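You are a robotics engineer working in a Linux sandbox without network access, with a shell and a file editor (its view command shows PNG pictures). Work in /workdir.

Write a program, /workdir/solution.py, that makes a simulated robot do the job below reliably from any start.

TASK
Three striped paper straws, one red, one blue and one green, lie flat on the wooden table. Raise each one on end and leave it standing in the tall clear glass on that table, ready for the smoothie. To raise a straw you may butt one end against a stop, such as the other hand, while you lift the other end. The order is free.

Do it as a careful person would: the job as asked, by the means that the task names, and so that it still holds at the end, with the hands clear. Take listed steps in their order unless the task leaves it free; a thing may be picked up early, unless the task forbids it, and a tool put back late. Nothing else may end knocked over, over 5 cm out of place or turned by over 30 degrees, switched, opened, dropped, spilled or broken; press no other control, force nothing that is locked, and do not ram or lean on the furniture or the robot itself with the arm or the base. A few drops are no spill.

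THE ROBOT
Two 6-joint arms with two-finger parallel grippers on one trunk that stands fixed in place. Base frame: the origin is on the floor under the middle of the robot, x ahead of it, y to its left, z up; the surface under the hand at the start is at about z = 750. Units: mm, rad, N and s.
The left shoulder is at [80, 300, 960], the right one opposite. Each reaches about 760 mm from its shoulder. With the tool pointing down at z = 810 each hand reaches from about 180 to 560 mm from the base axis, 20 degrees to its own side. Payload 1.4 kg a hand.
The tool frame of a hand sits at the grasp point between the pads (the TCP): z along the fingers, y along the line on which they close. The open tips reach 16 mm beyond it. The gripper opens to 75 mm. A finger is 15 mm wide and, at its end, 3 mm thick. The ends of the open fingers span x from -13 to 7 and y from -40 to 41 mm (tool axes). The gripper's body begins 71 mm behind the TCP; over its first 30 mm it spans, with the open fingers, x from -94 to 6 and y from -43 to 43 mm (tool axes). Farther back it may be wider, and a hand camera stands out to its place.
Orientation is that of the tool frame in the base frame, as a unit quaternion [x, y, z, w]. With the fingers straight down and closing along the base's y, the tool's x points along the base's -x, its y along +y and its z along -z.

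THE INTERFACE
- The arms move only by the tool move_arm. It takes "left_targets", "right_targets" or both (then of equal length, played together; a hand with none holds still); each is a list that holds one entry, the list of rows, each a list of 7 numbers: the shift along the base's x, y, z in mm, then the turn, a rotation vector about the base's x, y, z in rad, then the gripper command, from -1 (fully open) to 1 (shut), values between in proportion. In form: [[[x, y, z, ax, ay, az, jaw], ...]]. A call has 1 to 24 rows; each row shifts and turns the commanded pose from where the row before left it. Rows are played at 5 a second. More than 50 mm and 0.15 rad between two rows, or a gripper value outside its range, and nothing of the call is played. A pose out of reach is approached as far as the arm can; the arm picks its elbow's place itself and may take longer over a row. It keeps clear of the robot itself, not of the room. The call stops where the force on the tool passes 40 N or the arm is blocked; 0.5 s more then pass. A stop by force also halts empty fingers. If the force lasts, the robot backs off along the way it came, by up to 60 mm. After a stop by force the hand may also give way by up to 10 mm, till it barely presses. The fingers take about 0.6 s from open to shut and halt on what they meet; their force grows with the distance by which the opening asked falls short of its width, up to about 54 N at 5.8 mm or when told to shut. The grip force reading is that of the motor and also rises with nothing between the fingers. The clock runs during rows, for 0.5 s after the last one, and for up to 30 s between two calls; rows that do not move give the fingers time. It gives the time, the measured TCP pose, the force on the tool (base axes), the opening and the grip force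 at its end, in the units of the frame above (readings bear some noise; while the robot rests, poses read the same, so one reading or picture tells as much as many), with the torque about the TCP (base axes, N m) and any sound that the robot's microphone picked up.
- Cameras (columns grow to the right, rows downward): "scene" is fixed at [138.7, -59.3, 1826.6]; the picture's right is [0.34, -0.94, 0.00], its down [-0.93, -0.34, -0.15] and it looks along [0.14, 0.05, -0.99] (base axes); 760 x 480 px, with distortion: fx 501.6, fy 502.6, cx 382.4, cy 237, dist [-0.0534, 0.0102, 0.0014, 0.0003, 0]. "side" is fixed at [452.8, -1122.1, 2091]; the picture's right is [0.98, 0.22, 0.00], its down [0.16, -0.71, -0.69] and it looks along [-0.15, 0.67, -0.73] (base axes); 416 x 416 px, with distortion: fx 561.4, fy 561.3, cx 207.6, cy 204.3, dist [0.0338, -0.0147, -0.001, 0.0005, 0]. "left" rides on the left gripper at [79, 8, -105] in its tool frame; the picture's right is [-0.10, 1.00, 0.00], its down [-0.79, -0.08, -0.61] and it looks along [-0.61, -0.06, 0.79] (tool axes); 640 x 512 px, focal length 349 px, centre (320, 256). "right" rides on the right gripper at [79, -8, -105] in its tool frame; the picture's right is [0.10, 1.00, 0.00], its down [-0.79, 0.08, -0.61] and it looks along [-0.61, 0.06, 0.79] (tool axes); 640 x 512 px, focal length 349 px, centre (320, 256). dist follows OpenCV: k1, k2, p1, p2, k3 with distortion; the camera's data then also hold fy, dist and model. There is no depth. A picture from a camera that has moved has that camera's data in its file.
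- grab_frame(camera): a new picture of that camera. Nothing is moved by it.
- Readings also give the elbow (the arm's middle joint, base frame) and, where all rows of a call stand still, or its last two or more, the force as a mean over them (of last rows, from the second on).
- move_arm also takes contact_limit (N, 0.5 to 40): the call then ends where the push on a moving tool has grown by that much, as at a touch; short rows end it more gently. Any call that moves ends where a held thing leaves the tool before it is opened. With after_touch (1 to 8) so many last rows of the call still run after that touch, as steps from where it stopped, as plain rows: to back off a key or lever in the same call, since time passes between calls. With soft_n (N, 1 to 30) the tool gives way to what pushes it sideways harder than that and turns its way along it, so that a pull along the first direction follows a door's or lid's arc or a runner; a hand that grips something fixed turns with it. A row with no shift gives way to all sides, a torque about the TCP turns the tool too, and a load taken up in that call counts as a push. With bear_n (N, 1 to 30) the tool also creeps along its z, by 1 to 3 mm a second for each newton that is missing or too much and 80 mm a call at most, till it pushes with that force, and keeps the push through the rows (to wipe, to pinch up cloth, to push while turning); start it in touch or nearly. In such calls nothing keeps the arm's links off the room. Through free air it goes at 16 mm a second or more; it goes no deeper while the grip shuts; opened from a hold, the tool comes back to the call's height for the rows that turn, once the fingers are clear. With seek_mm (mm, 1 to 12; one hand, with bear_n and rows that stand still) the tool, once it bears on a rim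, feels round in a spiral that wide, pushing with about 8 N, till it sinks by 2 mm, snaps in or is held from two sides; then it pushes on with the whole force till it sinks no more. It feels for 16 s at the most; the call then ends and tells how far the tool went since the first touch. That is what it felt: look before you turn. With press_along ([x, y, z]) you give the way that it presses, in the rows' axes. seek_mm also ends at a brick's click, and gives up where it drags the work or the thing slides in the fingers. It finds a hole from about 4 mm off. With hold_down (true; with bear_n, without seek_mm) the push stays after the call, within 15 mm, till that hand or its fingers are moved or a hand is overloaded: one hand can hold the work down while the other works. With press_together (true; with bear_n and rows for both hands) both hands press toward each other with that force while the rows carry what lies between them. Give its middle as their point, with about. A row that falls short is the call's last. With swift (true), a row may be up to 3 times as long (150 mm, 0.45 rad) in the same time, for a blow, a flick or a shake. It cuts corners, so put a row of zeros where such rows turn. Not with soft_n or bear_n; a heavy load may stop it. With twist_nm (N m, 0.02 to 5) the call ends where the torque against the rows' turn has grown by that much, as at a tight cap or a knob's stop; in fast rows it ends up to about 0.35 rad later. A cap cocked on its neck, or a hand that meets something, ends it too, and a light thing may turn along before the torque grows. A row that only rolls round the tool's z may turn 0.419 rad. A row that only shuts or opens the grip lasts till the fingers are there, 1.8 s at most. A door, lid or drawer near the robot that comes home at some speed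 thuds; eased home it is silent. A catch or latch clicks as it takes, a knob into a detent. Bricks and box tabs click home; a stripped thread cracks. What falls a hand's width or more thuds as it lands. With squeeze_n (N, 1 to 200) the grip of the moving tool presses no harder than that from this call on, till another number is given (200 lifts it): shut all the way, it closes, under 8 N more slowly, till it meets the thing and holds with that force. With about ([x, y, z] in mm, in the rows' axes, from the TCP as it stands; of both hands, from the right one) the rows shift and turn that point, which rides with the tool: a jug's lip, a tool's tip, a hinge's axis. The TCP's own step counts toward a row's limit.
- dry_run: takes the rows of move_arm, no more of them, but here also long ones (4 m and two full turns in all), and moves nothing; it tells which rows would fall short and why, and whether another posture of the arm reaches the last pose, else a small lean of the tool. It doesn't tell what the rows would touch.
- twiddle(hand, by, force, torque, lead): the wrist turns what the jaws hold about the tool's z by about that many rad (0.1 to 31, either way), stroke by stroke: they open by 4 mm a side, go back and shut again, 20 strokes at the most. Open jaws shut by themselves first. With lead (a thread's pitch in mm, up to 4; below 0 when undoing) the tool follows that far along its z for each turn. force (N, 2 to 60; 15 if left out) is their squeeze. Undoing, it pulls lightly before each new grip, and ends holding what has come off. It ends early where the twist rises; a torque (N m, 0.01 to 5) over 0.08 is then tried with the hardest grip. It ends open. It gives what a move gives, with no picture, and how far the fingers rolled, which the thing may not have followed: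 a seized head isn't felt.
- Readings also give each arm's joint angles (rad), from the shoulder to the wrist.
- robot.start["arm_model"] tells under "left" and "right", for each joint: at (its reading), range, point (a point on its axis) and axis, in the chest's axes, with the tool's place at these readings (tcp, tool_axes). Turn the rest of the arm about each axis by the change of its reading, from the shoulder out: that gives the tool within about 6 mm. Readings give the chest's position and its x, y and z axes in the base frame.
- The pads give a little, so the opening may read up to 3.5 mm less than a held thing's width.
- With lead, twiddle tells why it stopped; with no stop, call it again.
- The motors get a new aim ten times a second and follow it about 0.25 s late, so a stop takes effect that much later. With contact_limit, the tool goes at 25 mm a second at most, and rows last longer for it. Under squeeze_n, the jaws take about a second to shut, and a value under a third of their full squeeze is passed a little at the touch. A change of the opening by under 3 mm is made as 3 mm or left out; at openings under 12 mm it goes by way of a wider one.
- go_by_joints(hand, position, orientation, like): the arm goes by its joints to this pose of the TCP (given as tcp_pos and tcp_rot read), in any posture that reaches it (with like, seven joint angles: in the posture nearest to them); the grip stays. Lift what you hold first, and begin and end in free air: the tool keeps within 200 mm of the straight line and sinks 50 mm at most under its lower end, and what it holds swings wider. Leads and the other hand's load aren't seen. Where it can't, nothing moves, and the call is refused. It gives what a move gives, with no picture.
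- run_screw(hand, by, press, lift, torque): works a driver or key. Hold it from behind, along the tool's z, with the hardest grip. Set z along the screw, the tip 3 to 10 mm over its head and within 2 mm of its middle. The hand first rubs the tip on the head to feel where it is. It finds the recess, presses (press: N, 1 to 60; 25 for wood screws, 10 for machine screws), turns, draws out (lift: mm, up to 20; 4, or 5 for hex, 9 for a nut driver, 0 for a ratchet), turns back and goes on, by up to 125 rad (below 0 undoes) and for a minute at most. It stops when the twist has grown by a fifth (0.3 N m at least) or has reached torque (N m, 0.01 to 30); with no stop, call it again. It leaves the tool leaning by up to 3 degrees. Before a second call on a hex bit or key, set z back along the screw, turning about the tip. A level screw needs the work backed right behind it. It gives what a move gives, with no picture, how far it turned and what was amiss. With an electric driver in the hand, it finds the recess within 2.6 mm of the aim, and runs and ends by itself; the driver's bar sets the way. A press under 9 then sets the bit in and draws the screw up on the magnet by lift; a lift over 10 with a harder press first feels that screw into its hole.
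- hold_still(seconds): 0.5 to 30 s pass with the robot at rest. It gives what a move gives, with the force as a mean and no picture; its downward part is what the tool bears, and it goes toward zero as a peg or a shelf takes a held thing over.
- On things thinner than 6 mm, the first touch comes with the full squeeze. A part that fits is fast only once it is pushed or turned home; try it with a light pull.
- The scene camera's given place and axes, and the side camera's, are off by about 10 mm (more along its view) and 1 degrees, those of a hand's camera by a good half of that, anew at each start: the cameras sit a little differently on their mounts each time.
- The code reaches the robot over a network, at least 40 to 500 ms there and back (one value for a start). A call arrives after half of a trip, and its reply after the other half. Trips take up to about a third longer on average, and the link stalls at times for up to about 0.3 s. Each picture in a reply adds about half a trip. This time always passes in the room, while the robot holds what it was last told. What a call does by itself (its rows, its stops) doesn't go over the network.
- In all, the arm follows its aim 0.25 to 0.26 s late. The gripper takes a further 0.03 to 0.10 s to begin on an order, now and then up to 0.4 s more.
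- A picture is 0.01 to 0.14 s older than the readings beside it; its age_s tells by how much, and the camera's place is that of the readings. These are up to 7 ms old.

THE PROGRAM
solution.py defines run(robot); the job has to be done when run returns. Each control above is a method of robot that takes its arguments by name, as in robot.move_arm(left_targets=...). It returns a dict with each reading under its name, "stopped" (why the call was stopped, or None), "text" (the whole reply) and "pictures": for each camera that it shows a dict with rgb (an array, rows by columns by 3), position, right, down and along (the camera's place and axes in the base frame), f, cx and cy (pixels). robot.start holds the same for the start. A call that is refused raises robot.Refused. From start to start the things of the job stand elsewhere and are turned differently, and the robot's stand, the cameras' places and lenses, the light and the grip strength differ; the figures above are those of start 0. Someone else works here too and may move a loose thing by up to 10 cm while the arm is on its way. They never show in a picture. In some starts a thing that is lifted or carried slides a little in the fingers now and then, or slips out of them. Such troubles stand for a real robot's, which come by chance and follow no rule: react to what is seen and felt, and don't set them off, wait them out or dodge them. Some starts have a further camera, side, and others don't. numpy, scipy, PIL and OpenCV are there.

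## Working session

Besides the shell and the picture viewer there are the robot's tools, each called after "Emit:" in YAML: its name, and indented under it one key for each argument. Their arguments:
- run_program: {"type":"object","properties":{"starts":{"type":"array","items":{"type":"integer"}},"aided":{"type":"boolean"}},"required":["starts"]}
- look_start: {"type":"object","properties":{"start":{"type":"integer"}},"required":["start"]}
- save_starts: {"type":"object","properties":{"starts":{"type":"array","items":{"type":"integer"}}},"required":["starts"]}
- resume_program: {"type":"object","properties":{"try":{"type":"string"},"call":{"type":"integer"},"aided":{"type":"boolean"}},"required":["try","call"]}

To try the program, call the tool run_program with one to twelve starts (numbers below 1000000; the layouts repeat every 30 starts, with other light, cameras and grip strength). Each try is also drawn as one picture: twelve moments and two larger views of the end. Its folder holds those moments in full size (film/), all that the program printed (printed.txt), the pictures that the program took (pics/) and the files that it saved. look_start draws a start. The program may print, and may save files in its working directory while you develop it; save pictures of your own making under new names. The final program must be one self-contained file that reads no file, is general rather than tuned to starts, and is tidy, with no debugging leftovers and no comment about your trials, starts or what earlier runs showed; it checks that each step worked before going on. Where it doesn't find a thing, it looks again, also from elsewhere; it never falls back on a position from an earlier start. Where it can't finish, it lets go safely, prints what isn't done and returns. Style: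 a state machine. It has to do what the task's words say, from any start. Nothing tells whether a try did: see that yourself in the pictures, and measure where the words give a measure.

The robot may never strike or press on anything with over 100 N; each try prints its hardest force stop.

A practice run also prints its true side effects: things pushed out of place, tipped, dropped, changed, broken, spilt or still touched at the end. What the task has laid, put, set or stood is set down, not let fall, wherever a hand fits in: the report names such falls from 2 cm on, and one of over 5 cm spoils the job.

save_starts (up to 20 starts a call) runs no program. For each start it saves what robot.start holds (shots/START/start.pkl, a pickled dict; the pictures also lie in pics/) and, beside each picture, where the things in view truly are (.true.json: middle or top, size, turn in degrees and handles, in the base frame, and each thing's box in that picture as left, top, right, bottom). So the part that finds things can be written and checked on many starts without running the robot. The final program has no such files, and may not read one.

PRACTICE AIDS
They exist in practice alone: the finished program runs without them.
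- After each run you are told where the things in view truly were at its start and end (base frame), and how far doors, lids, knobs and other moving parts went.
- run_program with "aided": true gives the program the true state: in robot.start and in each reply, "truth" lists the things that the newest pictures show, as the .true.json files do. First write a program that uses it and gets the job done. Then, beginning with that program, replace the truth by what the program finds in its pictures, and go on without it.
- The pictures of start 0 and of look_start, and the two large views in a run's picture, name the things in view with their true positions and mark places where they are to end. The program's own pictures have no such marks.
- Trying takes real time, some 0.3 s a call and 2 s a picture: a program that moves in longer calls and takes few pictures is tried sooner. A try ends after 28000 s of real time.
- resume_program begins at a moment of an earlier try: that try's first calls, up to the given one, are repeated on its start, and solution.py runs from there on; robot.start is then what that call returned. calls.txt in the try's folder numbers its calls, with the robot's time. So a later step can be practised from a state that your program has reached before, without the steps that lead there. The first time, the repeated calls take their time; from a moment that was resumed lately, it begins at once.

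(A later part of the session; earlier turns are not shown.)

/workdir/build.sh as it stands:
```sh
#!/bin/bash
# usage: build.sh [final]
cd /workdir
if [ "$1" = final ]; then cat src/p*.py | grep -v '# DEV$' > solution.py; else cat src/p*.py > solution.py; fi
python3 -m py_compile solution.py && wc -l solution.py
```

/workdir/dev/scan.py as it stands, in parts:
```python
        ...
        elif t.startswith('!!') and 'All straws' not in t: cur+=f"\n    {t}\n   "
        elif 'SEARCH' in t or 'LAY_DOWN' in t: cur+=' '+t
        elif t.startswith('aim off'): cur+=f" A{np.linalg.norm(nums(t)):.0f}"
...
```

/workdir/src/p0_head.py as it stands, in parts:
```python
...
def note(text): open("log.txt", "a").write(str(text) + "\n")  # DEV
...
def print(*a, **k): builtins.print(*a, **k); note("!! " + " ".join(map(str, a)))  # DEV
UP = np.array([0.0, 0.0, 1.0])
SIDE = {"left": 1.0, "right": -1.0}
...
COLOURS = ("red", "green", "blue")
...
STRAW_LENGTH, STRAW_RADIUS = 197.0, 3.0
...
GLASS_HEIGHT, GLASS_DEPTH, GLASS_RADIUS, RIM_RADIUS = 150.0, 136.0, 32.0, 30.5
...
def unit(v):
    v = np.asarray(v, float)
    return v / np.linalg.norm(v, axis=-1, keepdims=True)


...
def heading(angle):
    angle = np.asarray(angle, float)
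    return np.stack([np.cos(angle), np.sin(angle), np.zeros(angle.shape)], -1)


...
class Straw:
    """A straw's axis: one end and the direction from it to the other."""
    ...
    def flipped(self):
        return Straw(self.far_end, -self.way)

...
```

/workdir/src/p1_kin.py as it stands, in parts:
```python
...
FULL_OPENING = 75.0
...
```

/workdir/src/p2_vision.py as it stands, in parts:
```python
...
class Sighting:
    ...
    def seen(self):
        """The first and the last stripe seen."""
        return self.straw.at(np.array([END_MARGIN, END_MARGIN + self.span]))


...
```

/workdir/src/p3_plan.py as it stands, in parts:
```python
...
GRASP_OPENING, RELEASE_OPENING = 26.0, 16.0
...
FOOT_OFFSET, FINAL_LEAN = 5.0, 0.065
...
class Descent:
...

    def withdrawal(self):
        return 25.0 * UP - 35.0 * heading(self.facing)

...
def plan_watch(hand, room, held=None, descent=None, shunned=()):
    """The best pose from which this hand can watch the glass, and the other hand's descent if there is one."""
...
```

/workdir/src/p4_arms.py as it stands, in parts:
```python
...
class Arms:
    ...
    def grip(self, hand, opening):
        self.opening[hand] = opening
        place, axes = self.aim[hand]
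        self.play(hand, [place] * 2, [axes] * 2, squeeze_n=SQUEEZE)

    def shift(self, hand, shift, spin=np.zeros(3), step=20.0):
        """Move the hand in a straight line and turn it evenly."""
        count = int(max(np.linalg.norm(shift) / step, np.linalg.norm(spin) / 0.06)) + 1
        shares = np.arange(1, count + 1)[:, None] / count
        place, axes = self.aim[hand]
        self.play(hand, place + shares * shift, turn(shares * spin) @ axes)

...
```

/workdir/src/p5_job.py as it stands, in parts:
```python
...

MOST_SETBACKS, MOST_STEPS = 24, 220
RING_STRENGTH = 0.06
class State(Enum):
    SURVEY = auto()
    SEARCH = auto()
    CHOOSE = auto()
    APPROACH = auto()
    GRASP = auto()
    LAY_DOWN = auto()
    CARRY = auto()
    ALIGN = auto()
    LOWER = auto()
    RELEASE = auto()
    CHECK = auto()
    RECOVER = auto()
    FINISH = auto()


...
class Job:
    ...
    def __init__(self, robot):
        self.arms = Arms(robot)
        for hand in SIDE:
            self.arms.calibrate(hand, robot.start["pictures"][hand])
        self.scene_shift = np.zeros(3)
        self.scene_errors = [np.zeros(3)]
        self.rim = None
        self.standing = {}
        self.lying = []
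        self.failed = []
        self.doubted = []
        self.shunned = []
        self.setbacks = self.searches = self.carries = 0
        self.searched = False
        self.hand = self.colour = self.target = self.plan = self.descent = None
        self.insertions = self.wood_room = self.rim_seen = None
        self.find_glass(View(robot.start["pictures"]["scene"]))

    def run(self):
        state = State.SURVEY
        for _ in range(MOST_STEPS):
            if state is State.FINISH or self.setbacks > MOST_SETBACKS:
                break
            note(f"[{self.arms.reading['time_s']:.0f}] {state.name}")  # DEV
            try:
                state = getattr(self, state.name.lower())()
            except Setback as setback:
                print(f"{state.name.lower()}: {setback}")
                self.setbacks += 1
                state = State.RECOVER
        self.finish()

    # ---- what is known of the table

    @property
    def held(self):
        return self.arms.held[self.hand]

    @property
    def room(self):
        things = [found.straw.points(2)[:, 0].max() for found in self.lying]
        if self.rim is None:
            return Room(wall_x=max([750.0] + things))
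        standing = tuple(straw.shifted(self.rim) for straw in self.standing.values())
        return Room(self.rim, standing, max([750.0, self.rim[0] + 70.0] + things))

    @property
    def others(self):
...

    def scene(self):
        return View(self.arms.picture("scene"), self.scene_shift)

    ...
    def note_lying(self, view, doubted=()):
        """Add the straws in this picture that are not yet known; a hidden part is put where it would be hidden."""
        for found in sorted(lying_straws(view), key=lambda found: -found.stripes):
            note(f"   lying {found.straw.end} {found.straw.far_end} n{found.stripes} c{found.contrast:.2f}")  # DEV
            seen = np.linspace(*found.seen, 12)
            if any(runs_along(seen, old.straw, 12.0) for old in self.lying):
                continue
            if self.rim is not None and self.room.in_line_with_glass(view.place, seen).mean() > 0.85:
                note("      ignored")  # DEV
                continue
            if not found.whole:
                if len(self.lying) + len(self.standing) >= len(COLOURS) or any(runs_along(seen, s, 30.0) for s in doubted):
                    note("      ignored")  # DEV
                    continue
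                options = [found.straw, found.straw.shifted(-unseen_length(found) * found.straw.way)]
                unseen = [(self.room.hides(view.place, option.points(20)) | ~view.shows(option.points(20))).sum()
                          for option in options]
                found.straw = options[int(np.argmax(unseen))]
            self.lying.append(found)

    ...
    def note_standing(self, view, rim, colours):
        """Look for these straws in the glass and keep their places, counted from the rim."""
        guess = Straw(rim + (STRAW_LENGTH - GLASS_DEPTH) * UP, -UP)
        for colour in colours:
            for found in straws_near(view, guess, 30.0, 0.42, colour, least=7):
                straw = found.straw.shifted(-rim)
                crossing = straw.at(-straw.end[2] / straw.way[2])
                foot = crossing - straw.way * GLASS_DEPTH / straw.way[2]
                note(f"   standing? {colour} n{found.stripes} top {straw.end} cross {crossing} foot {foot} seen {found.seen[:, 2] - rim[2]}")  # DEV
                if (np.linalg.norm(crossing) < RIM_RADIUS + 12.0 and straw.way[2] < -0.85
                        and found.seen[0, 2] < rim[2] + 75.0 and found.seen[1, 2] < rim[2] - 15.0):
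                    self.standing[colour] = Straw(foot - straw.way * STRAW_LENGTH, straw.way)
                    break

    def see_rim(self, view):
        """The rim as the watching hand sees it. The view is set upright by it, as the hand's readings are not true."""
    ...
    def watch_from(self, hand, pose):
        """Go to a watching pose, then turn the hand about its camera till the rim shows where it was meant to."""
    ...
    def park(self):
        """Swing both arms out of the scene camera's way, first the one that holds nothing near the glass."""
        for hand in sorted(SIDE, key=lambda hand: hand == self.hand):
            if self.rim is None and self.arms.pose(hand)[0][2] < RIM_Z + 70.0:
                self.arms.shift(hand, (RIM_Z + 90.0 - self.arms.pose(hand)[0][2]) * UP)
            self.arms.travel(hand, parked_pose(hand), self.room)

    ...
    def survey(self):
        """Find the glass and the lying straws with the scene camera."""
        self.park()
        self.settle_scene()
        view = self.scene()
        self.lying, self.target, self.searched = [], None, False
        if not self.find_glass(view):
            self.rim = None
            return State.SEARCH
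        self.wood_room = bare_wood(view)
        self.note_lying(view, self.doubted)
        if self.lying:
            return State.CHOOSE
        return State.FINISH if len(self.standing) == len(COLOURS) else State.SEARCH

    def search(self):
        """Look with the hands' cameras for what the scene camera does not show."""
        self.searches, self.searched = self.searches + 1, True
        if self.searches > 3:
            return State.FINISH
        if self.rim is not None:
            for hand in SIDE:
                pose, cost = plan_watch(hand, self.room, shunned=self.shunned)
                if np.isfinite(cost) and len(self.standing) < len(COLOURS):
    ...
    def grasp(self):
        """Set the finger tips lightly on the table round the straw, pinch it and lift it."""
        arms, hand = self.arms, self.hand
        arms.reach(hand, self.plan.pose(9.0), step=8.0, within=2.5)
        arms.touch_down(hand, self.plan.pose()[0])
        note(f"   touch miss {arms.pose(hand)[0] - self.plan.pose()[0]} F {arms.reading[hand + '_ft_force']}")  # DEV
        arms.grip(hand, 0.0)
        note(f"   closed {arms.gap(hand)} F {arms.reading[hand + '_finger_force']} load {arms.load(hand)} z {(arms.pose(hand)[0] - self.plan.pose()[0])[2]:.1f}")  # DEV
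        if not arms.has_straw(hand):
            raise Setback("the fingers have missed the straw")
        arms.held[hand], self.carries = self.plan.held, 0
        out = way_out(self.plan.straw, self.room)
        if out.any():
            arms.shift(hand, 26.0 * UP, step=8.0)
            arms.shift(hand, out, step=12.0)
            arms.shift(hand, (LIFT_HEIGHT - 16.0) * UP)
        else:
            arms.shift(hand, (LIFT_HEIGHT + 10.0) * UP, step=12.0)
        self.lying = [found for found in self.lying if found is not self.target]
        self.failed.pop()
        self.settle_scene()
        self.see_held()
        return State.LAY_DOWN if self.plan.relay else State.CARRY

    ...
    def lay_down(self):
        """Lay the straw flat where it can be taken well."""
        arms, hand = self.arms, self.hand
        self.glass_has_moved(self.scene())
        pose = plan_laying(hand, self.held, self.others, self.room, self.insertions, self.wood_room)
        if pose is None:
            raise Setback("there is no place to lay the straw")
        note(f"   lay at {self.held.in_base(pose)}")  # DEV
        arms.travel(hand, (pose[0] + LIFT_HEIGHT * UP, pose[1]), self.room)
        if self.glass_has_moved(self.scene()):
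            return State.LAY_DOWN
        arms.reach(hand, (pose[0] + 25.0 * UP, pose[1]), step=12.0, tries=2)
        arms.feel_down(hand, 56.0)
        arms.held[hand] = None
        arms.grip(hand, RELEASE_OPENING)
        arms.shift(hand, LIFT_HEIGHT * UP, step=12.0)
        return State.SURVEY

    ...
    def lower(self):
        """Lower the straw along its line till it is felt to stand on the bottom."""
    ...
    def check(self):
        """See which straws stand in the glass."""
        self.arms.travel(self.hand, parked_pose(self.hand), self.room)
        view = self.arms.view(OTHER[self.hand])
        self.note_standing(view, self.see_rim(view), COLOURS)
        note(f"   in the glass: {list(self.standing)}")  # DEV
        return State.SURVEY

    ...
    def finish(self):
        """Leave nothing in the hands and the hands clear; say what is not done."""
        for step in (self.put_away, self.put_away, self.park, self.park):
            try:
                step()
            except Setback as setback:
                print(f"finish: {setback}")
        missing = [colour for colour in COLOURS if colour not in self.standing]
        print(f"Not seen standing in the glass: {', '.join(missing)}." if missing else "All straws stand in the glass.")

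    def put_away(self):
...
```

```bash
cd /workdir && python3 - <<'E'
p='src/p5_job.py'
s=open(p).read()
def rep(a,b,n=1):
    global s
    assert s.count(a)==n,(a,s.count(a))
    s=s.replace(a,b)
rep("""        self.standing = {}
""","""        self.standing = {}
        self.confirmed = set()
""")
rep("""    def scene(self):
""","""    @property
    def missing(self):
        return [colour for colour in COLOURS if colour not in self.confirmed]

    def scene(self):
""")
rep("if len(self.lying) + len(self.standing) >= len(COLOURS) or any(","if len(self.lying) >= len(self.missing) or any(")
rep("""                        and found.seen[0, 2] < rim[2] + 75.0 and found.seen[1, 2] < rim[2] - 15.0):
                    self.standing[colour] = Straw(foot - straw.way * STRAW_LENGTH, straw.way)
""","""                        and 5.0 < found.seen[0, 2] - rim[2] < 75.0 and found.seen[1, 2] < rim[2] - 15.0):
                    self.standing[colour] = Straw(foot - straw.way * STRAW_LENGTH, straw.way)
                    self.confirmed.add(colour)
""")
rep("        return State.FINISH if len(self.standing) == len(COLOURS) else State.SEARCH\n","        return State.INSPECT if self.missing else State.FINISH\n")
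a=s.index("    def search(self):"); b=s.index("        for hand in SIDE:\n            self.arms.opening[hand] = FULL_OPENING\n            for swing")
s=s[:a]+'''    def inspect(self):
        """Look into the glass from further sides, as one straw may hide another."""
        self.inspections += 1
        hand = list(SIDE)[self.inspections % 2]
        pose, cost = plan_watch(hand, self.room, shunned=self.shunned)
        if np.isfinite(cost):
            self.watch_from(hand, pose)
            view = self.arms.view(hand)
            self.note_standing(view, self.see_rim(view), COLOURS)
            self.shunned.append(view.place)
            self.park()
        if not self.missing:
            return State.FINISH
        return State.INSPECT if self.inspections % 4 else State.SEARCH

    def search(self):
        """Look over the table with the hands' cameras for what the scene camera does not show."""
        self.searches, self.searched = self.searches + 1, True
        if self.searches > MOST_SEARCHES:
            return State.FINISH
'''+s[b:]
rep("MOST_SETBACKS, MOST_STEPS = 24, 220","MOST_SETBACKS, MOST_SEARCHES, MOST_STEPS = 24, 3, 220")
rep("    SEARCH = auto()\n","    INSPECT = auto()\n    SEARCH = auto()\n")
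rep("self.setbacks = self.searches = self.carries = 0","self.setbacks = self.inspections = self.searches = self.carries = 0")
rep("""        arms.held[hand], self.carries = self.plan.held, 0
""","""        arms.held[hand], self.carries = self.plan.held, 0
        self.standing.pop(self.colour, None)
        self.confirmed.discard(self.colour)
""")
rep("""        arms.held[hand] = None
        arms.grip(hand, RELEASE_OPENING)
        arms.shift(hand, self.descent.withdrawal(), step=8.0)
""","""        self.standing[self.colour], arms.held[hand] = self.descent.left_standing(), None
        arms.grip(hand, RELEASE_OPENING)
        arms.shift(hand, self.descent.withdrawal(), step=8.0)
""")
rep("""        note(f"   in the glass: {list(self.standing)}")""","""        note(f"   in the glass: {list(self.confirmed)}")""")
rep("""        missing = [colour for colour in COLOURS if colour not in self.standing]
        print(f"Not seen standing in the glass: {', '.join(missing)}." if missing else "All straws stand in the glass.")
""","""        missing = ", ".join(self.missing)
        print(f"Not seen standing in the glass: {missing}." if missing else "All straws stand in the glass.")
""")
open(p,'w').write(s)
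p='src/p3_plan.py'
s=open(p).read()
rep("""    def withdrawal(self):
""","""    def left_standing(self):
        \"\"\"Where the straw will lean on the rim once it is let go, counted from the rim.\"\"\"
        foot = FOOT_OFFSET * heading(self.sector) - GLASS_DEPTH * UP
        return Straw(foot, unit((RIM_RADIUS - STRAW_RADIUS) * heading(self.sector) - foot)).flipped()

    def withdrawal(self):
""")
open(p,'w').write(s)
E
sed -i "s/elif 'SEARCH' in t or 'LAY_DOWN' in t/elif 'SEARCH' in t or 'INSPECT' in t or 'LAY_DOWN' in t/" dev/scan.py
./build.sh; grep -n "self.standing\|self.confirmed\|self.missing" src/p5_job.py | cut -c1-150
```

```text
1697 solution.py
51:        self.standing = {}
52:        self.confirmed = set()
88:        standing = tuple(straw.shifted(self.rim) for straw in self.standing.values())
97:        return [colour for colour in COLOURS if colour not in self.confirmed]
130:                if len(self.lying) >= len(self.missing) or any(runs_along(seen, s, 30.0) for s in doubted):
161:                    self.standing[colour] = Straw(foot - straw.way * STRAW_LENGTH, straw.way)
162:                    self.confirmed.add(colour)
215:        return State.INSPECT if self.missing else State.FINISH
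228:        if not self.missing:
351:        self.standing.pop(self.colour, None)
352:        self.confirmed.discard(self.colour)
477:            self.note_standing(view, rim, list(self.standing))
515:        self.standing[self.colour], arms.held[hand] = self.descent.left_standing(), None
525:        note(f"   in the glass: {list(self.confirmed)}")  # DEV
560:        missing = ", ".join(self.missing)
```

```bash
cd /workdir && python3 - <<'E'
p='src/p5_job.py'
s=open(p).read()
def rep(a,b,n=1):
    global s
    assert s.count(a)==n,(a,s.count(a))
    s=s.replace(a,b)
rep("self.note_standing(view, rim, list(self.standing))","self.note_standing(view, rim, [colour for colour in COLOURS if colour != self.colour])")
rep("""            except Setback as setback:
                print(f"{state.name.lower()}: {setback}")""","""            except (Setback, ValueError) as setback:
                print(f"{state.name.lower()}: {setback}")""")
rep("""            except Setback as setback:
                print(f"finish""","""            except (Setback, ValueError) as setback:
                print(f"finish""")
open(p,'w').write(s)
E
./build.sh
```

```text
1697 solution.py
```

Emit:
run_program:
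  starts: [60,61,62,63,64,65,66,67,68,69,70,71]

```text
start 60: the program ran to its end; ended at 258 s after 167 calls; force stops 0; side effects: none; picture: runs/018_start60/film.png
truly, at the start (base frame, mm): paper straw middle [279.0, -253.0, 753.0], turned -16.0 degrees; tall glass middle [415.0, 127.0, 825.0], turned -74.0 degrees; paper straw middle [319.0, 209.0, 753.0], turned 171.0 degrees; paper straw middle [208.0, -60.0, 753.0], turned 86.0 degrees; banana middle [609.0, 300.0, 769.0], turned 90.0 degrees
truly, at the end (base frame, mm): paper straw middle [427.0, 144.0, 862.0], turned 59.0 degrees; tall glass middle [415.0, 127.0, 825.0], turned -74.0 degrees; paper straw middle [415.0, 106.0, 862.0], turned 88.0 degrees; paper straw middle [430.0, 114.0, 862.0], turned -40.0 degrees
All straws stand in the glass.

start 61: the program ran to its end; ended at 247 s after 161 calls; force stops 0; side effects: none; picture: runs/018_start61/film.png
truly, at the start (base frame, mm): paper straw middle [448.0, -188.0, 753.0], turned 79.0 degrees; tall glass middle [490.0, -32.0, 825.0], turned -1.0 degrees; paper straw middle [385.0, 236.0, 753.0], turned -149.0 degrees; paper straw middle [332.0, -56.0, 753.0], turned -142.0 degrees; banana middle [717.0, 300.0, 769.0], turned 90.0 degrees
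truly, at the end (base frame, mm): paper straw middle [499.0, -14.0, 862.0], turned -120.0 degrees; tall glass middle [490.0, -32.0, 825.0], turned -1.0 degrees; paper straw middle [502.0, -49.0, 862.0], turned 116.0 degrees; paper straw middle [488.0, -53.0, 862.0], turned -94.0 degrees
All straws stand in the glass.

start 62: the program ran to its end; ended at 338 s after 230 calls; force stops 0; side effects: none; picture: runs/018_start62/film.png
truly, at the start (base frame, mm): paper straw middle [552.0, -214.0, 753.0], turned -44.0 degrees; tall glass middle [650.0, 108.0, 825.0], turned 178.0 degrees; paper straw middle [504.0, 92.0, 753.0], turned -54.0 degrees; paper straw middle [471.0, -70.0, 753.0], turned -173.0 degrees; banana middle [812.0, 300.0, 769.0], turned 90.0 degrees
truly, at the end (base frame, mm): paper straw middle [664.0, 123.0, 862.0], turned 60.0 degrees; tall glass middle [650.0, 108.0, 825.0], turned 178.0 degrees; paper straw middle [653.0, 127.0, 862.0], turned 86.0 degrees; paper straw middle [663.0, 93.0, 862.0], turned -41.0 degrees
All straws stand in the glass.

start 63: the program ran to its end; ended at 318 s after 191 calls; force stops 0; side effects: none; picture: runs/018_start63/film.png
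truly, at the start (base frame, mm): paper straw middle [535.0, -103.0, 753.0], turned 126.0 degrees; tall glass middle [636.0, 55.0, 825.0], turned -153.0 degrees; paper straw middle [585.0, 172.0, 753.0], turned 12.0 degrees; paper straw middle [336.0, 97.0, 753.0], turned 28.0 degrees; banana middle [784.0, 300.0, 769.0], turned 90.0 degrees
truly, at the end (base frame, mm): paper straw middle [643.0, 74.0, 862.0], turned 76.0 degrees; tall glass middle [636.0, 55.0, 825.0], turned -153.0 degrees; paper straw middle [635.0, 34.0, 862.0], turned 87.0 degrees; paper straw middle [643.0, 36.0, 862.0], turned -80.0 degrees
All straws stand in the glass.

start 64: the program ran to its end; ended at 259 s after 160 calls; force stops 0; side effects: none; picture: runs/018_start64/film.png
truly, at the start (base frame, mm): paper straw middle [298.0, -138.0, 753.0], turned 10.0 degrees; tall glass middle [403.0, 203.0, 825.0], turned -90.0 degrees; paper straw middle [272.0, 273.0, 753.0], turned -176.0 degrees; paper straw middle [210.0, 133.0, 753.0], turned 131.0 degrees; banana middle [600.0, 410.0, 769.0], turned 90.0 degrees
truly, at the end (base frame, mm): paper straw middle [414.0, 220.0, 862.0], turned 54.0 degrees; tall glass middle [403.0, 203.0, 825.0], turned -90.0 degrees; paper straw middle [406.0, 183.0, 862.0], turned 84.0 degrees; paper straw middle [414.0, 183.0, 862.0], turned 105.0 degrees
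All straws stand in the glass.

start 65: the program ran to its end; ended at 270 s after 164 calls; force stops 0; side effects: none; picture: runs/018_start65/film.png
truly, at the start (base frame, mm): paper straw middle [371.0, -211.0, 753.0], turned -15.0 degrees; tall glass middle [544.0, -12.0, 825.0], turned 163.0 degrees; paper straw middle [414.0, 250.0, 753.0], turned -154.0 degrees; paper straw middle [340.0, -36.0, 753.0], turned 73.0 degrees; banana middle [666.0, 300.0, 769.0], turned 90.0 degrees
truly, at the end (base frame, mm): paper straw middle [554.0, 7.0, 862.0], turned 79.0 degrees; tall glass middle [544.0, -12.0, 825.0], turned 163.0 degrees; paper straw middle [550.0, -32.0, 862.0], turned 105.0 degrees; paper straw middle [546.0, 8.0, 862.0], turned 95.0 degrees
All straws stand in the glass.

start 66: the program ran to its end; ended at 392 s after 199 calls; force stops 0; side effects: none; picture: runs/018_start66/film.png
truly, at the start (base frame, mm): paper straw middle [440.0, -251.0, 753.0], turned -27.0 degrees; tall glass middle [525.0, 56.0, 825.0], turned 143.0 degrees; paper straw middle [449.0, 139.0, 753.0], turned -3.0 degrees; paper straw middle [314.0, -90.0, 753.0], turned -121.0 degrees; banana middle [650.0, 207.0, 769.0], turned 90.0 degrees
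truly, at the end (base frame, mm): paper straw middle [536.0, 72.0, 862.0], turned 63.0 degrees; tall glass middle [525.0, 56.0, 825.0], turned 143.0 degrees; paper straw middle [526.0, 35.0, 862.0], turned -91.0 degrees; paper straw middle [536.0, 37.0, 862.0], turned 109.0 degrees
All straws stand in the glass.

start 67: the program ran to its end; ended at 312 s after 151 calls; force stops 0; side effects: none; picture: runs/018_start67/film.png
truly, at the start (base frame, mm): paper straw middle [405.0, -196.0, 753.0], turned -64.0 degrees; tall glass middle [543.0, 12.0, 825.0], turned -70.0 degrees; paper straw middle [540.0, 219.0, 753.0], turned 114.0 degrees; paper straw middle [330.0, 46.0, 753.0], turned -65.0 degrees; banana middle [703.0, 300.0, 769.0], turned 90.0 degrees
truly, at the end (base frame, mm): paper straw middle [550.0, 31.0, 862.0], turned -117.0 degrees; tall glass middle [543.0, 12.0, 825.0], turned -70.0 degrees; paper straw middle [543.0, -9.0, 862.0], turned -94.0 degrees; paper straw middle [551.0, -8.0, 862.0], turned -85.0 degrees
All straws stand in the glass.

start 68: the program ran to its end; ended at 274 s after 157 calls; force stops 0; side effects: none; picture: runs/018_start68/film.png
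truly, at the start (base frame, mm): paper straw middle [398.0, -186.0, 753.0], turned 13.0 degrees; tall glass middle [408.0, -58.0, 825.0], turned 57.0 degrees; paper straw middle [311.0, 124.0, 753.0], turned -113.0 degrees; paper straw middle [228.0, -85.0, 753.0], turned 125.0 degrees; banana middle [600.0, 253.0, 769.0], turned 90.0 degrees
truly, at the end (base frame, mm): paper straw middle [420.0, -41.0, 862.0], turned 65.0 degrees; tall glass middle [408.0, -58.0, 825.0], turned 57.0 degrees; paper straw middle [419.0, -75.0, 862.0], turned -59.0 degrees; paper straw middle [407.0, -37.0, 862.0], turned -81.0 degrees
All straws stand in the glass.

start 69: the program ran to its end; ended at 315 s after 212 calls; force stops 0; side effects: none; picture: runs/018_start69/film.png
truly, at the start (base frame, mm): paper straw middle [673.0, -279.0, 753.0], turned 173.0 degrees; tall glass middle [772.0, -19.0, 825.0], turned 23.0 degrees; paper straw middle [607.0, 146.0, 753.0], turned 88.0 degrees; paper straw middle [453.0, -68.0, 753.0], turned 147.0 degrees
truly, at the end (base frame, mm): paper straw middle [761.0, -1.0, 862.0], turned 137.0 degrees; tall glass middle [772.0, -19.0, 825.0], turned 23.0 degrees; paper straw middle [782.0, -3.0, 862.0], turned 58.0 degrees; paper straw middle [782.0, -36.0, 862.0], turned -75.0 degrees
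All straws stand in the glass.

start 70: the program ran to its end; ended at 293 s after 195 calls; force stops 0; side effects: none; picture: runs/018_start70/film.png
truly, at the start (base frame, mm): paper straw middle [389.0, -168.0, 753.0], turned -180.0 degrees; tall glass middle [491.0, -52.0, 825.0], turned -54.0 degrees; paper straw middle [416.0, 202.0, 753.0], turned 62.0 degrees; paper straw middle [289.0, -22.0, 753.0], turned -12.0 degrees; banana middle [600.0, 331.0, 769.0], turned 90.0 degrees
truly, at the end (base frame, mm): paper straw middle [502.0, -35.0, 862.0], turned -130.0 degrees; tall glass middle [491.0, -52.0, 825.0], turned -54.0 degrees; paper straw middle [501.0, -72.0, 862.0], turned 108.0 degrees; paper straw middle [488.0, -73.0, 862.0], turned -104.0 degrees
All straws stand in the glass.

start 71: the program ran to its end; ended at 253 s after 166 calls; force stops 0; side effects: none; picture: runs/018_start71/film.png
truly, at the start (base frame, mm): paper straw middle [466.0, -175.0, 753.0], turned -110.0 degrees; tall glass middle [685.0, 41.0, 825.0], turned 164.0 degrees; paper straw middle [547.0, 277.0, 753.0], turned 76.0 degrees; paper straw middle [421.0, 49.0, 753.0], turned 41.0 degrees
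truly, at the end (base frame, mm): paper straw middle [686.0, 62.0, 862.0], turned -83.0 degrees; tall glass middle [685.0, 41.0, 825.0], turned 164.0 degrees; paper straw middle [695.0, 24.0, 862.0], turned 132.0 degrees; paper straw middle [701.0, 52.0, 861.0], turned -143.0 degrees
All straws stand in the glass.
```

Emit:
run_program:
  starts: [72,73,74,75,76,77,78,79,80,81,82,83]

```text
start 72: the program ran to its end; ended at 281 s after 198 calls; force stops 0; side effects: none; picture: runs/019_start72/film.png
truly, at the start (base frame, mm): paper straw middle [408.0, -2.0, 753.0], turned -8.0 degrees; tall glass middle [314.0, 136.0, 825.0], turned -165.0 degrees; paper straw middle [404.0, 355.0, 753.0], turned 61.0 degrees; paper straw middle [235.0, 234.0, 753.0], turned -3.0 degrees; banana middle [600.0, 404.0, 769.0], turned 90.0 degrees
truly, at the end (base frame, mm): paper straw middle [316.0, 156.0, 862.0], turned 88.0 degrees; tall glass middle [314.0, 136.0, 825.0], turned -165.0 degrees; paper straw middle [334.0, 134.0, 862.0], turned 0.0 degrees; paper straw middle [321.0, 117.0, 862.0], turned -71.0 degrees
inspect: the right arm fell short
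survey: the right arm fell short
survey: the right arm fell short
survey: the right arm fell short
survey: the right arm fell short
survey: the right arm fell short
survey: the right arm fell short
survey: the right arm fell short
survey: the right arm fell short
survey: the right arm fell short
survey: the right arm fell short
survey: the right arm fell short
survey: the right arm fell short
survey: the right arm fell short
survey: the right arm fell short
survey: the right arm fell short
survey: the right arm fell short
survey: the right arm fell short
survey: the right arm fell short
survey: the right arm fell short
survey: the right arm fell short
survey: the right arm fell short
survey: the right arm fell short
survey: the right arm fell short
survey: the right arm fell short
finish: the right arm fell short
finish: the right arm fell short
All straws stand in the glass.

start 73: the program ran to its end; ended at 263 s after 155 calls; force stops 0; side effects: none; picture: runs/019_start73/film.png
truly, at the start (base frame, mm): paper straw middle [434.0, 18.0, 753.0], turned 105.0 degrees; tall glass middle [366.0, 169.0, 825.0], turned 4.0 degrees; paper straw middle [447.0, 319.0, 753.0], turned 101.0 degrees; paper straw middle [255.0, 175.0, 753.0], turned 121.0 degrees; banana middle [650.0, 366.0, 769.0], turned 90.0 degrees
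truly, at the end (base frame, mm): paper straw middle [376.0, 187.0, 862.0], turned -113.0 degrees; tall glass middle [366.0, 169.0, 825.0], turned 4.0 degrees; paper straw middle [369.0, 149.0, 862.0], turned -99.0 degrees; paper straw middle [361.0, 149.0, 862.0], turned 73.0 degrees
All straws stand in the glass.

start 74: the program ran to its end; ended at 312 s after 154 calls; force stops 0; side effects: none; picture: runs/019_start74/film.png
truly, at the start (base frame, mm): paper straw middle [328.0, -112.0, 753.0], turned -41.0 degrees; tall glass middle [361.0, 180.0, 825.0], turned -134.0 degrees; paper straw middle [295.0, 314.0, 753.0], turned -14.0 degrees; paper straw middle [277.0, 118.0, 753.0], turned 103.0 degrees; banana middle [600.0, 391.0, 769.0], turned 90.0 degrees
truly, at the end (base frame, mm): paper straw middle [371.0, 198.0, 862.0], turned 68.0 degrees; tall glass middle [361.0, 180.0, 825.0], turned -134.0 degrees; paper straw middle [365.0, 160.0, 862.0], turned -100.0 degrees; paper straw middle [358.0, 161.0, 862.0], turned 78.0 degrees
All straws stand in the glass.

start 75: the program ran to its end; ended at 261 s after 160 calls; force stops 0; side effects: none; picture: runs/019_start75/film.png
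truly, at the start (base frame, mm): paper straw middle [500.0, -54.0, 753.0], turned 136.0 degrees; tall glass middle [518.0, 134.0, 825.0], turned 36.0 degrees; paper straw middle [296.0, 271.0, 753.0], turned 7.0 degrees; paper straw middle [258.0, 53.0, 753.0], turned -130.0 degrees; banana middle [650.0, 403.0, 769.0], turned 90.0 degrees
truly, at the end (base frame, mm): paper straw middle [501.0, 140.0, 861.0], turned -174.0 degrees; tall glass middle [518.0, 134.0, 825.0], turned 36.0 degrees; paper straw middle [521.0, 110.0, 862.0], turned 79.0 degrees; paper straw middle [529.0, 117.0, 862.0], turned 129.0 degrees
All straws stand in the glass.

start 76: the program ran to its end; ended at 263 s after 151 calls; force stops 0; side effects: none; picture: runs/019_start76/film.png
truly, at the start (base frame, mm): paper straw middle [303.0, -395.0, 753.0], turned 70.0 degrees; tall glass middle [583.0, -153.0, 825.0], turned 44.0 degrees; paper straw middle [319.0, 18.0, 753.0], turned -28.0 degrees; paper straw middle [277.0, -150.0, 753.0], turned -37.0 degrees; banana middle [650.0, 117.0, 769.0], turned 90.0 degrees
truly, at the end (base frame, mm): paper straw middle [595.0, -168.0, 861.0], turned 97.0 degrees; tall glass middle [583.0, -153.0, 825.0], turned 45.0 degrees; paper straw middle [572.0, -166.0, 861.0], turned -145.0 degrees; paper straw middle [598.0, -138.0, 862.0], turned 31.0 degrees
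All straws stand in the glass.

start 77: the program ran to its end; ended at 344 s after 195 calls; force stops 0; side effects: none; picture: runs/019_start77/film.png
truly, at the start (base frame, mm): paper straw middle [592.0, -212.0, 753.0], turned -172.0 degrees; tall glass middle [615.0, 4.0, 825.0], turned 83.0 degrees; paper straw middle [506.0, 232.0, 753.0], turned 136.0 degrees; paper straw middle [438.0, -29.0, 753.0], turned 156.0 degrees; banana middle [767.0, 300.0, 769.0], turned 90.0 degrees
truly, at the end (base frame, mm): paper straw middle [616.0, -16.0, 862.0], turned -94.0 degrees; tall glass middle [615.0, 4.0, 825.0], turned 83.0 degrees; paper straw middle [630.0, -10.0, 862.0], turned 128.0 degrees; paper straw middle [624.0, 22.0, 862.0], turned 67.0 degrees
All straws stand in the glass.

start 78: the program ran to its end; ended at 338 s after 196 calls; force stops 0; side effects: none; picture: runs/019_start78/film.png
truly, at the start (base frame, mm): paper straw middle [476.0, -21.0, 753.0], turned -168.0 degrees; tall glass middle [429.0, 72.0, 825.0], turned 53.0 degrees; paper straw middle [368.0, 362.0, 753.0], turned 20.0 degrees; paper straw middle [231.0, 148.0, 753.0], turned 97.0 degrees; banana middle [650.0, 440.0, 769.0], turned 90.0 degrees
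truly, at the end (base frame, mm): paper straw middle [429.0, 92.0, 862.0], turned -97.0 degrees; tall glass middle [429.0, 72.0, 825.0], turned 53.0 degrees; paper straw middle [435.0, 53.0, 862.0], turned -72.0 degrees; paper straw middle [444.0, 85.0, 862.0], turned -128.0 degrees
All straws stand in the glass.

start 79: the program ran to its end; ended at 250 s after 168 calls; force stops 0; side effects: none; picture: runs/019_start79/film.png
truly, at the start (base frame, mm): paper straw middle [279.0, -91.0, 753.0], turned 70.0 degrees; tall glass middle [447.0, -13.0, 825.0], turned 23.0 degrees; paper straw middle [378.0, 239.0, 753.0], turned -154.0 degrees; paper straw middle [202.0, 132.0, 753.0], turned -103.0 degrees; banana middle [560.0, 350.0, 769.0], turned 90.0 degrees
truly, at the end (base frame, mm): paper straw middle [457.0, 5.0, 862.0], turned 69.0 degrees; tall glass middle [447.0, -13.0, 825.0], turned 23.0 degrees; paper straw middle [460.0, -31.0, 862.0], turned 117.0 degrees; paper straw middle [449.0, -35.0, 862.0], turned 83.0 degrees
All straws stand in the glass.

start 80: the program ran to its end; ended at 245 s after 159 calls; force stops 0; side effects: none; picture: runs/019_start80/film.png
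truly, at the start (base frame, mm): paper straw middle [434.0, -248.0, 753.0], turned 0.0 degrees; tall glass middle [491.0, -140.0, 825.0], turned -30.0 degrees; paper straw middle [361.0, 123.0, 753.0], turned 47.0 degrees; paper straw middle [270.0, -150.0, 753.0], turned -137.0 degrees; banana middle [600.0, 193.0, 769.0], turned 90.0 degrees
truly, at the end (base frame, mm): paper straw middle [489.0, -119.0, 862.0], turned 100.0 degrees; tall glass middle [491.0, -140.0, 825.0], turned -30.0 degrees; paper straw middle [500.0, -158.0, 862.0], turned 107.0 degrees; paper straw middle [502.0, -123.0, 862.0], turned -115.0 degrees
All straws stand in the glass.

start 81: the program ran to its end; ended at 270 s after 160 calls; force stops 0; side effects: none; picture: runs/019_start81/film.png
truly, at the start (base frame, mm): paper straw middle [495.0, -88.0, 753.0], turned -49.0 degrees; tall glass middle [448.0, 208.0, 825.0], turned -13.0 degrees; paper straw middle [345.0, 349.0, 753.0], turned -82.0 degrees; paper straw middle [329.0, 80.0, 753.0], turned -45.0 degrees; banana middle [700.0, 448.0, 769.0], turned 90.0 degrees
truly, at the end (base frame, mm): paper straw middle [452.0, 229.0, 862.0], turned -103.0 degrees; tall glass middle [448.0, 208.0, 825.0], turned -13.0 degrees; paper straw middle [456.0, 189.0, 862.0], turned 125.0 degrees; paper straw middle [468.0, 209.0, 862.0], turned -8.0 degrees
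All straws stand in the glass.

start 82: the program ran to its end; ended at 258 s after 153 calls; force stops 0; side effects: none; picture: runs/019_start82/film.png
truly, at the start (base frame, mm): paper straw middle [424.0, -143.0, 753.0], turned -160.0 degrees; tall glass middle [510.0, -17.0, 825.0], turned 51.0 degrees; paper straw middle [311.0, 163.0, 753.0], turned -84.0 degrees; paper straw middle [225.0, -5.0, 753.0], turned -79.0 degrees; banana middle [650.0, 255.0, 769.0], turned 90.0 degrees
truly, at the end (base frame, mm): paper straw middle [510.0, -38.0, 862.0], turned -98.0 degrees; tall glass middle [510.0, -17.0, 825.0], turned 51.0 degrees; paper straw middle [516.0, -37.0, 862.0], turned -96.0 degrees; paper straw middle [525.0, -5.0, 862.0], turned 46.0 degrees
All straws stand in the glass.

start 83: the program ran to its end; ended at 358 s after 195 calls; force stops 0; side effects: none; picture: runs/019_start83/film.png
truly, at the start (base frame, mm): paper straw middle [529.0, -209.0, 753.0], turned 150.0 degrees; tall glass middle [542.0, -64.0, 825.0], turned -62.0 degrees; paper straw middle [526.0, 252.0, 753.0], turned -141.0 degrees; paper straw middle [368.0, 8.0, 753.0], turned -49.0 degrees; banana middle [702.0, 300.0, 769.0], turned 90.0 degrees
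truly, at the end (base frame, mm): paper straw middle [541.0, -43.0, 862.0], turned -89.0 degrees; tall glass middle [542.0, -64.0, 825.0], turned -62.0 degrees; paper straw middle [551.0, -82.0, 862.0], turned 117.0 degrees; paper straw middle [552.0, -46.0, 862.0], turned -118.0 degrees
All straws stand in the glass.
```

```bash
cd /workdir && ls && wc -l src/*.py && python3 dev/scan.py runs/018_* runs/019_* 2>&1 | tail -100
```

```text
__pycache__
build.sh
dev
fbuild.sh
good_dev_015.py
pics
runs
shots
solution.py
src
start0
v
  114 src/p0_head.py
  170 src/p1_kin.py
  407 src/p2_vision.py
  276 src/p3_plan.py
  160 src/p4_arms.py
  570 src/p5_job.py
 1697 total
   
    !! survey: the right arm fell short
   
    !! survey: the right arm fell short
   
    !! survey: the right arm fell short
   
    !! survey: the right arm fell short
   
    !! survey: the right arm fell short
   
    !! survey: the right arm fell short
   
    !! survey: the right arm fell short
   
    !! survey: the right arm fell short
   
    !! survey: the right arm fell short
   
    !! survey: the right arm fell short
   
    !! survey: the right arm fell short
   
    !! survey: the right arm fell short
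   
    !! survey: the right arm fell short
   
    !! survey: the right arm fell short
   
    !! survey: the right arm fell short
   
    !! survey: the right arm fell short
   
    !! survey: the right arm fell short
   
    !! survey: the right arm fell short
   
    !! survey: the right arm fell short
   
    !! survey: the right arm fell short
   
    !! survey: the right arm fell short
   
    !! survey: the right arm fell short
   
    !! survey: the right arm fell short
   
    !! survey: the right arm fell short
   
    !! finish: the right arm fell short
   
    !! finish: the right arm fell short
   
019_start73
  r p0 t0 o20 c0.2 r10:31 r11:4 r10:1 T1,1,F5 H13/-1° H13/-0° A2 U19r-22d10 U19r0d2m2 I18z0d1m2 I18z1d0m0 F8 D141 ov20 =1
  l p10 t0 o20 c2.1 b12:14 b10:5 b9:2 T1,1,F4 H15/10° H15/9° A3 U17r-7d12 U20r-2d1m2 I21z-1d1m1 I17z-1d0m2 F6 D133 ov17 =2
  l p10 t0 o20 c2.2 g7:18 g10:2 g10:2 T1,0,F5 H14/12° H14/12° A3 U17r-8d10 U19r-2d1m3 I19z-1d1m1 I19z0d1m2 F6 D135 ov17 =3
019_start74
  r p0 t0 o20 c0.2 r12:9 r10:2 r10:1 T0,-0,F4 H13/-0° H13/-0° A1 U19r-14d8 U19r-0d3m1 I18z0d1m2 I18z1d0m1 F8 D140 ov20 =1
  l p10 t0 o20 c2.2 b7:8 b10:8 b10:3 T2,-0,F4 H13/3° H12/4° A2 U18r-12d15 U20r-1d1m2 I20z0d0m2 I12z2d2m1 F6 D132 ov18 =1
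  l p0 t0 o20 c2.1 g15:25 g10:6 g10:4 T0,0,F3 H13/4° H12/4° A1 U19r-13d12 U22r-2d3m4 I21z-0d1m2 I21z-0d1m1 F7 D135 ov18 =3
019_start75
  l p0 t0 o20 c0.0 g12:18 g11:4 g11:3 T1,0,F4 H10/-2° H11/-2° A7 U16r13d8 U19r0d1m2 I18z-1d0m1 I17z0d0m2 F7 D136 ov20 =1
  l p0 t0 o20 c0.5 b12:12 b10:6 b11:4 T1,-1,F5 H12/-3° H12/-3° A3 U16r-5d11 U18r-1d1m1 I18z1d2m13 I17z2d4m2 F10 D151 ov20 =2
  r p0 t5 o20 c0.4 r12:34 r10:10 r10:5 T0,-0,F3 H12/-1° H13/-1° A3 U19r-33d18 U19r1d5m6 I17z-1d0m1 I18z1d0m2 F9 D139 ov11 =3
019_start76
  r p0 t0 o20 c0.2 g10:15 g9:4 g10:2 T1,-0,F4 H12/0° H12/1° A1 U19r-14d13 U19r-0d2m4 I18z-0d0m1 I19z1d0m3 F8 D139 ov20 =1
  r p0 t0 o20 c0.2 b11:14 b10:4 b10:1 T1,-1,F5 H13/-1° H13/0° A2 U19r-16d12 U19r0d1m0 I19z-0d0m2 I18z0d1m1 F7 D138 ov20 =2
  r p0 t0 o20 c0.3 r13:4 r10:4 r11:2 T0,-0,F6 H11/1° H12/2° A1 U19r-12d9 U18r4d1m0 I17z-1d1m3 I20z-2d1m1 F3 D114 ov24 =3
019_start77
  r p0 t0 o20 c1.4 g14:10 g10:3 g10:2 T1,-1,F4 H13/0° H14/1° A2 U14r9d8 U19r-9d3m4 I19z0d0m3 I19z1d0m3 F8 D140 ov11 =1
  l p-10 t-5 o20 c2.2 b12:3 b9:2 b10:2 T0,1,F4 H12/-9° H14/-8° A2 U19r-18d5 U18r8d3m3 I17z0d1m3 I17z2d0m1 F8 D138 ov25 =2
  r p-10 t0 o130 RELAY c5.6 r21:8 r17:3 r20:3 T1,0,F3 H14/-11° [219] LAY_DOWN F8
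  l p0 t0 o20 c0.0 r12:2 r9:3 r9:2 T1,-0,F4 H12/2° H14/2° A2 U19r-10d7 U19r0d1m1 I17z1d1m2 I18z4d1m1 F7 D135 ov20 =3
019_start78
  l p0 t0 o20 c0.1 b13:10 b10:1 b10:2 T2,-1,F4 H12/-0° H12/-0° A2 U17r-7d6 U19r-1d0m2 I19z0d1m1 I18z1d0m1 F8 D137 ov19 =1
  l p0 t0 o20 c0.8 g13:12 g10:2 g10:2 T1,-0,F4 H13/-0° H13/-0° A2 U17r-4d5 U18r-0d1m1 I17z-0d0m1 I17z2d0m0 F7 D136 ov20 =2
  r p-10 t-5 o100 RELAY c5.5 r22:10 r18:4 r19:3 T3,-0,F3 H13/-10° [217] LAY_DOWN F9
  r p0 t0 o20 c0.0 r12:4 r10:5 r10:1 T0,-1,F3 H12/-1° H12/-1° A1 U19r-16d4 U20r0d1m1 I19z0d0m1 I20z1d0m1 F9 D144 ov20 =3
019_start79
  r p0 t0 o20 c0.0 r11:28 r10:6 r11:4 T1,1,F3 H12/-4° H11/-4° A1 U18r10d28 U19r-0d3 U22r0d2m3 I20z0d0m3 I19z3d0m1 F9 D143 ov20 =1
  l p0 t0 o20 c0.3 b12:10 b10:6 b10:4 T3,0,F5 H13/-4° H13/-4° A1 U17r17d22 U18r-0d1m3 I17z0d0m1 I18z3d1m3 F8 D138 ov20 =2
  l p0 t-5 o20 c1.4 g12:4 g9:6 g10:5 T2,1,F6 H12/-0° H14/4° A1 U18r21d18 U19r-1d2m3 I18z1d1m2 I19z4d0m0 F8 D137 ov23 =3
019_start80
  r p0 t0 o20 c0.0 g11:9 g9:4 g10:3 T3,-0,F3 H13/-4° H14/-4° A2 U17r8d22 U21r0d2m2 I20z-0d1m5 I21z-0d1m3 F6 D133 ov19 =1
  l p0 t0 o20 c0.4 b12:12 b11:3 b11:2 T3,3,F4 H16/1° H17/1° A2 U19r-0d11 U19r0d0m0 I18z0d0m1 I19z1d0m1 F7 D135 ov20 =2
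  r p0 t0 o20 c0.3 r8:6 r9:2 r9:3 T1,0,F3 H13/-2° H14/-2° A0 U16r14d15 U21r-8d1m0 I19z-1d1m1 I18z-2d1m1 F9 D140 ov11 =3
019_start81
  l p0 t0 o20 c0.0 b14:16 b10:6 b10:3 T1,-0,F6 H13/1° H15/1° A6 U19r-12d18 U19r-1d0m1 I18z-0d0m1 I19z1d0m1 F7 D135 ov19 =1
  r p0 t0 o20 c0.4 r13:9 r11:5 r10:3 T1,2,F5 H14/-0° H14/1° A2 U19r-28d24 U19r-0d4m5 I18z-1d1m1 I19z-1d0m2 F8 D138 ov17 =2
  r p0 t0 o20 c0.1 g12:12 g10:4 g10:3 T3,2,F2 H12/1° H14/3° A2 U19r-29d22 U19r-1d0m3 I19z1d2m1 I18z3d1m2 F9 D142 ov15 =3
019_start82
  l p0 t0 o20 c0.0 b12:14 b9:3 b9:1 T1,-1,F3 H13/0° H12/0° A2 U18r-3d3 U18r0d1m2 I17z-1d0m3 I18z1d1m2 F6 D133 ov20 =1
  l p0 t0 o20 c0.0 g12:10 g9:2 g10:2 T1,-1,F4 H11/1° H11/2° A2 U18r-7d1 U19r0d1m2 I18z0d0m2 I19z1d0m0 F8 D138 ov20 =2
  l p0 t-10 o20 c2.4 r11:10 r10:2 r10:1 T1,1,F3 H13/2° H14/1° A2 U17r-1d1 U22r-9d1m3 I20z1d0m2 I21z0d0m1 F8 D142 ov11 =3
019_start83
  r p0 t0 o20 c0.0 g13:14 g9:1 g9:2 T1,-0,F5 H13/1° H14/1° A5 U19r-15d7 U19r0d2m2 I19z0d0m1 I19z0d0m2 F7 D138 ov20 =1
  l p-10 t5 o20 c2.6 b14:17 b10:4 b10:3 T2,0,F4 H13/-9° H13/-9° A2 U19r-14d8 U19r0d2m2 I18z-0d0m1 I17z2d0m1 F7 D137 ov19 =2
  r p0 t0 o130 RELAY c5.0 r20:7 r22:2 r22:2 T0,-1,F3 H12/-0° [227] LAY_DOWN F8
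  r p0 t0 o20 c0.0 r13:12 r9:3 r9:1 T1,-0,F5 H12/2° H13/3° A4 U18r-19d5 U20r0d2m2 I18z0d1m2 I19z2d0m1 F9 D144 ov20 =3
```

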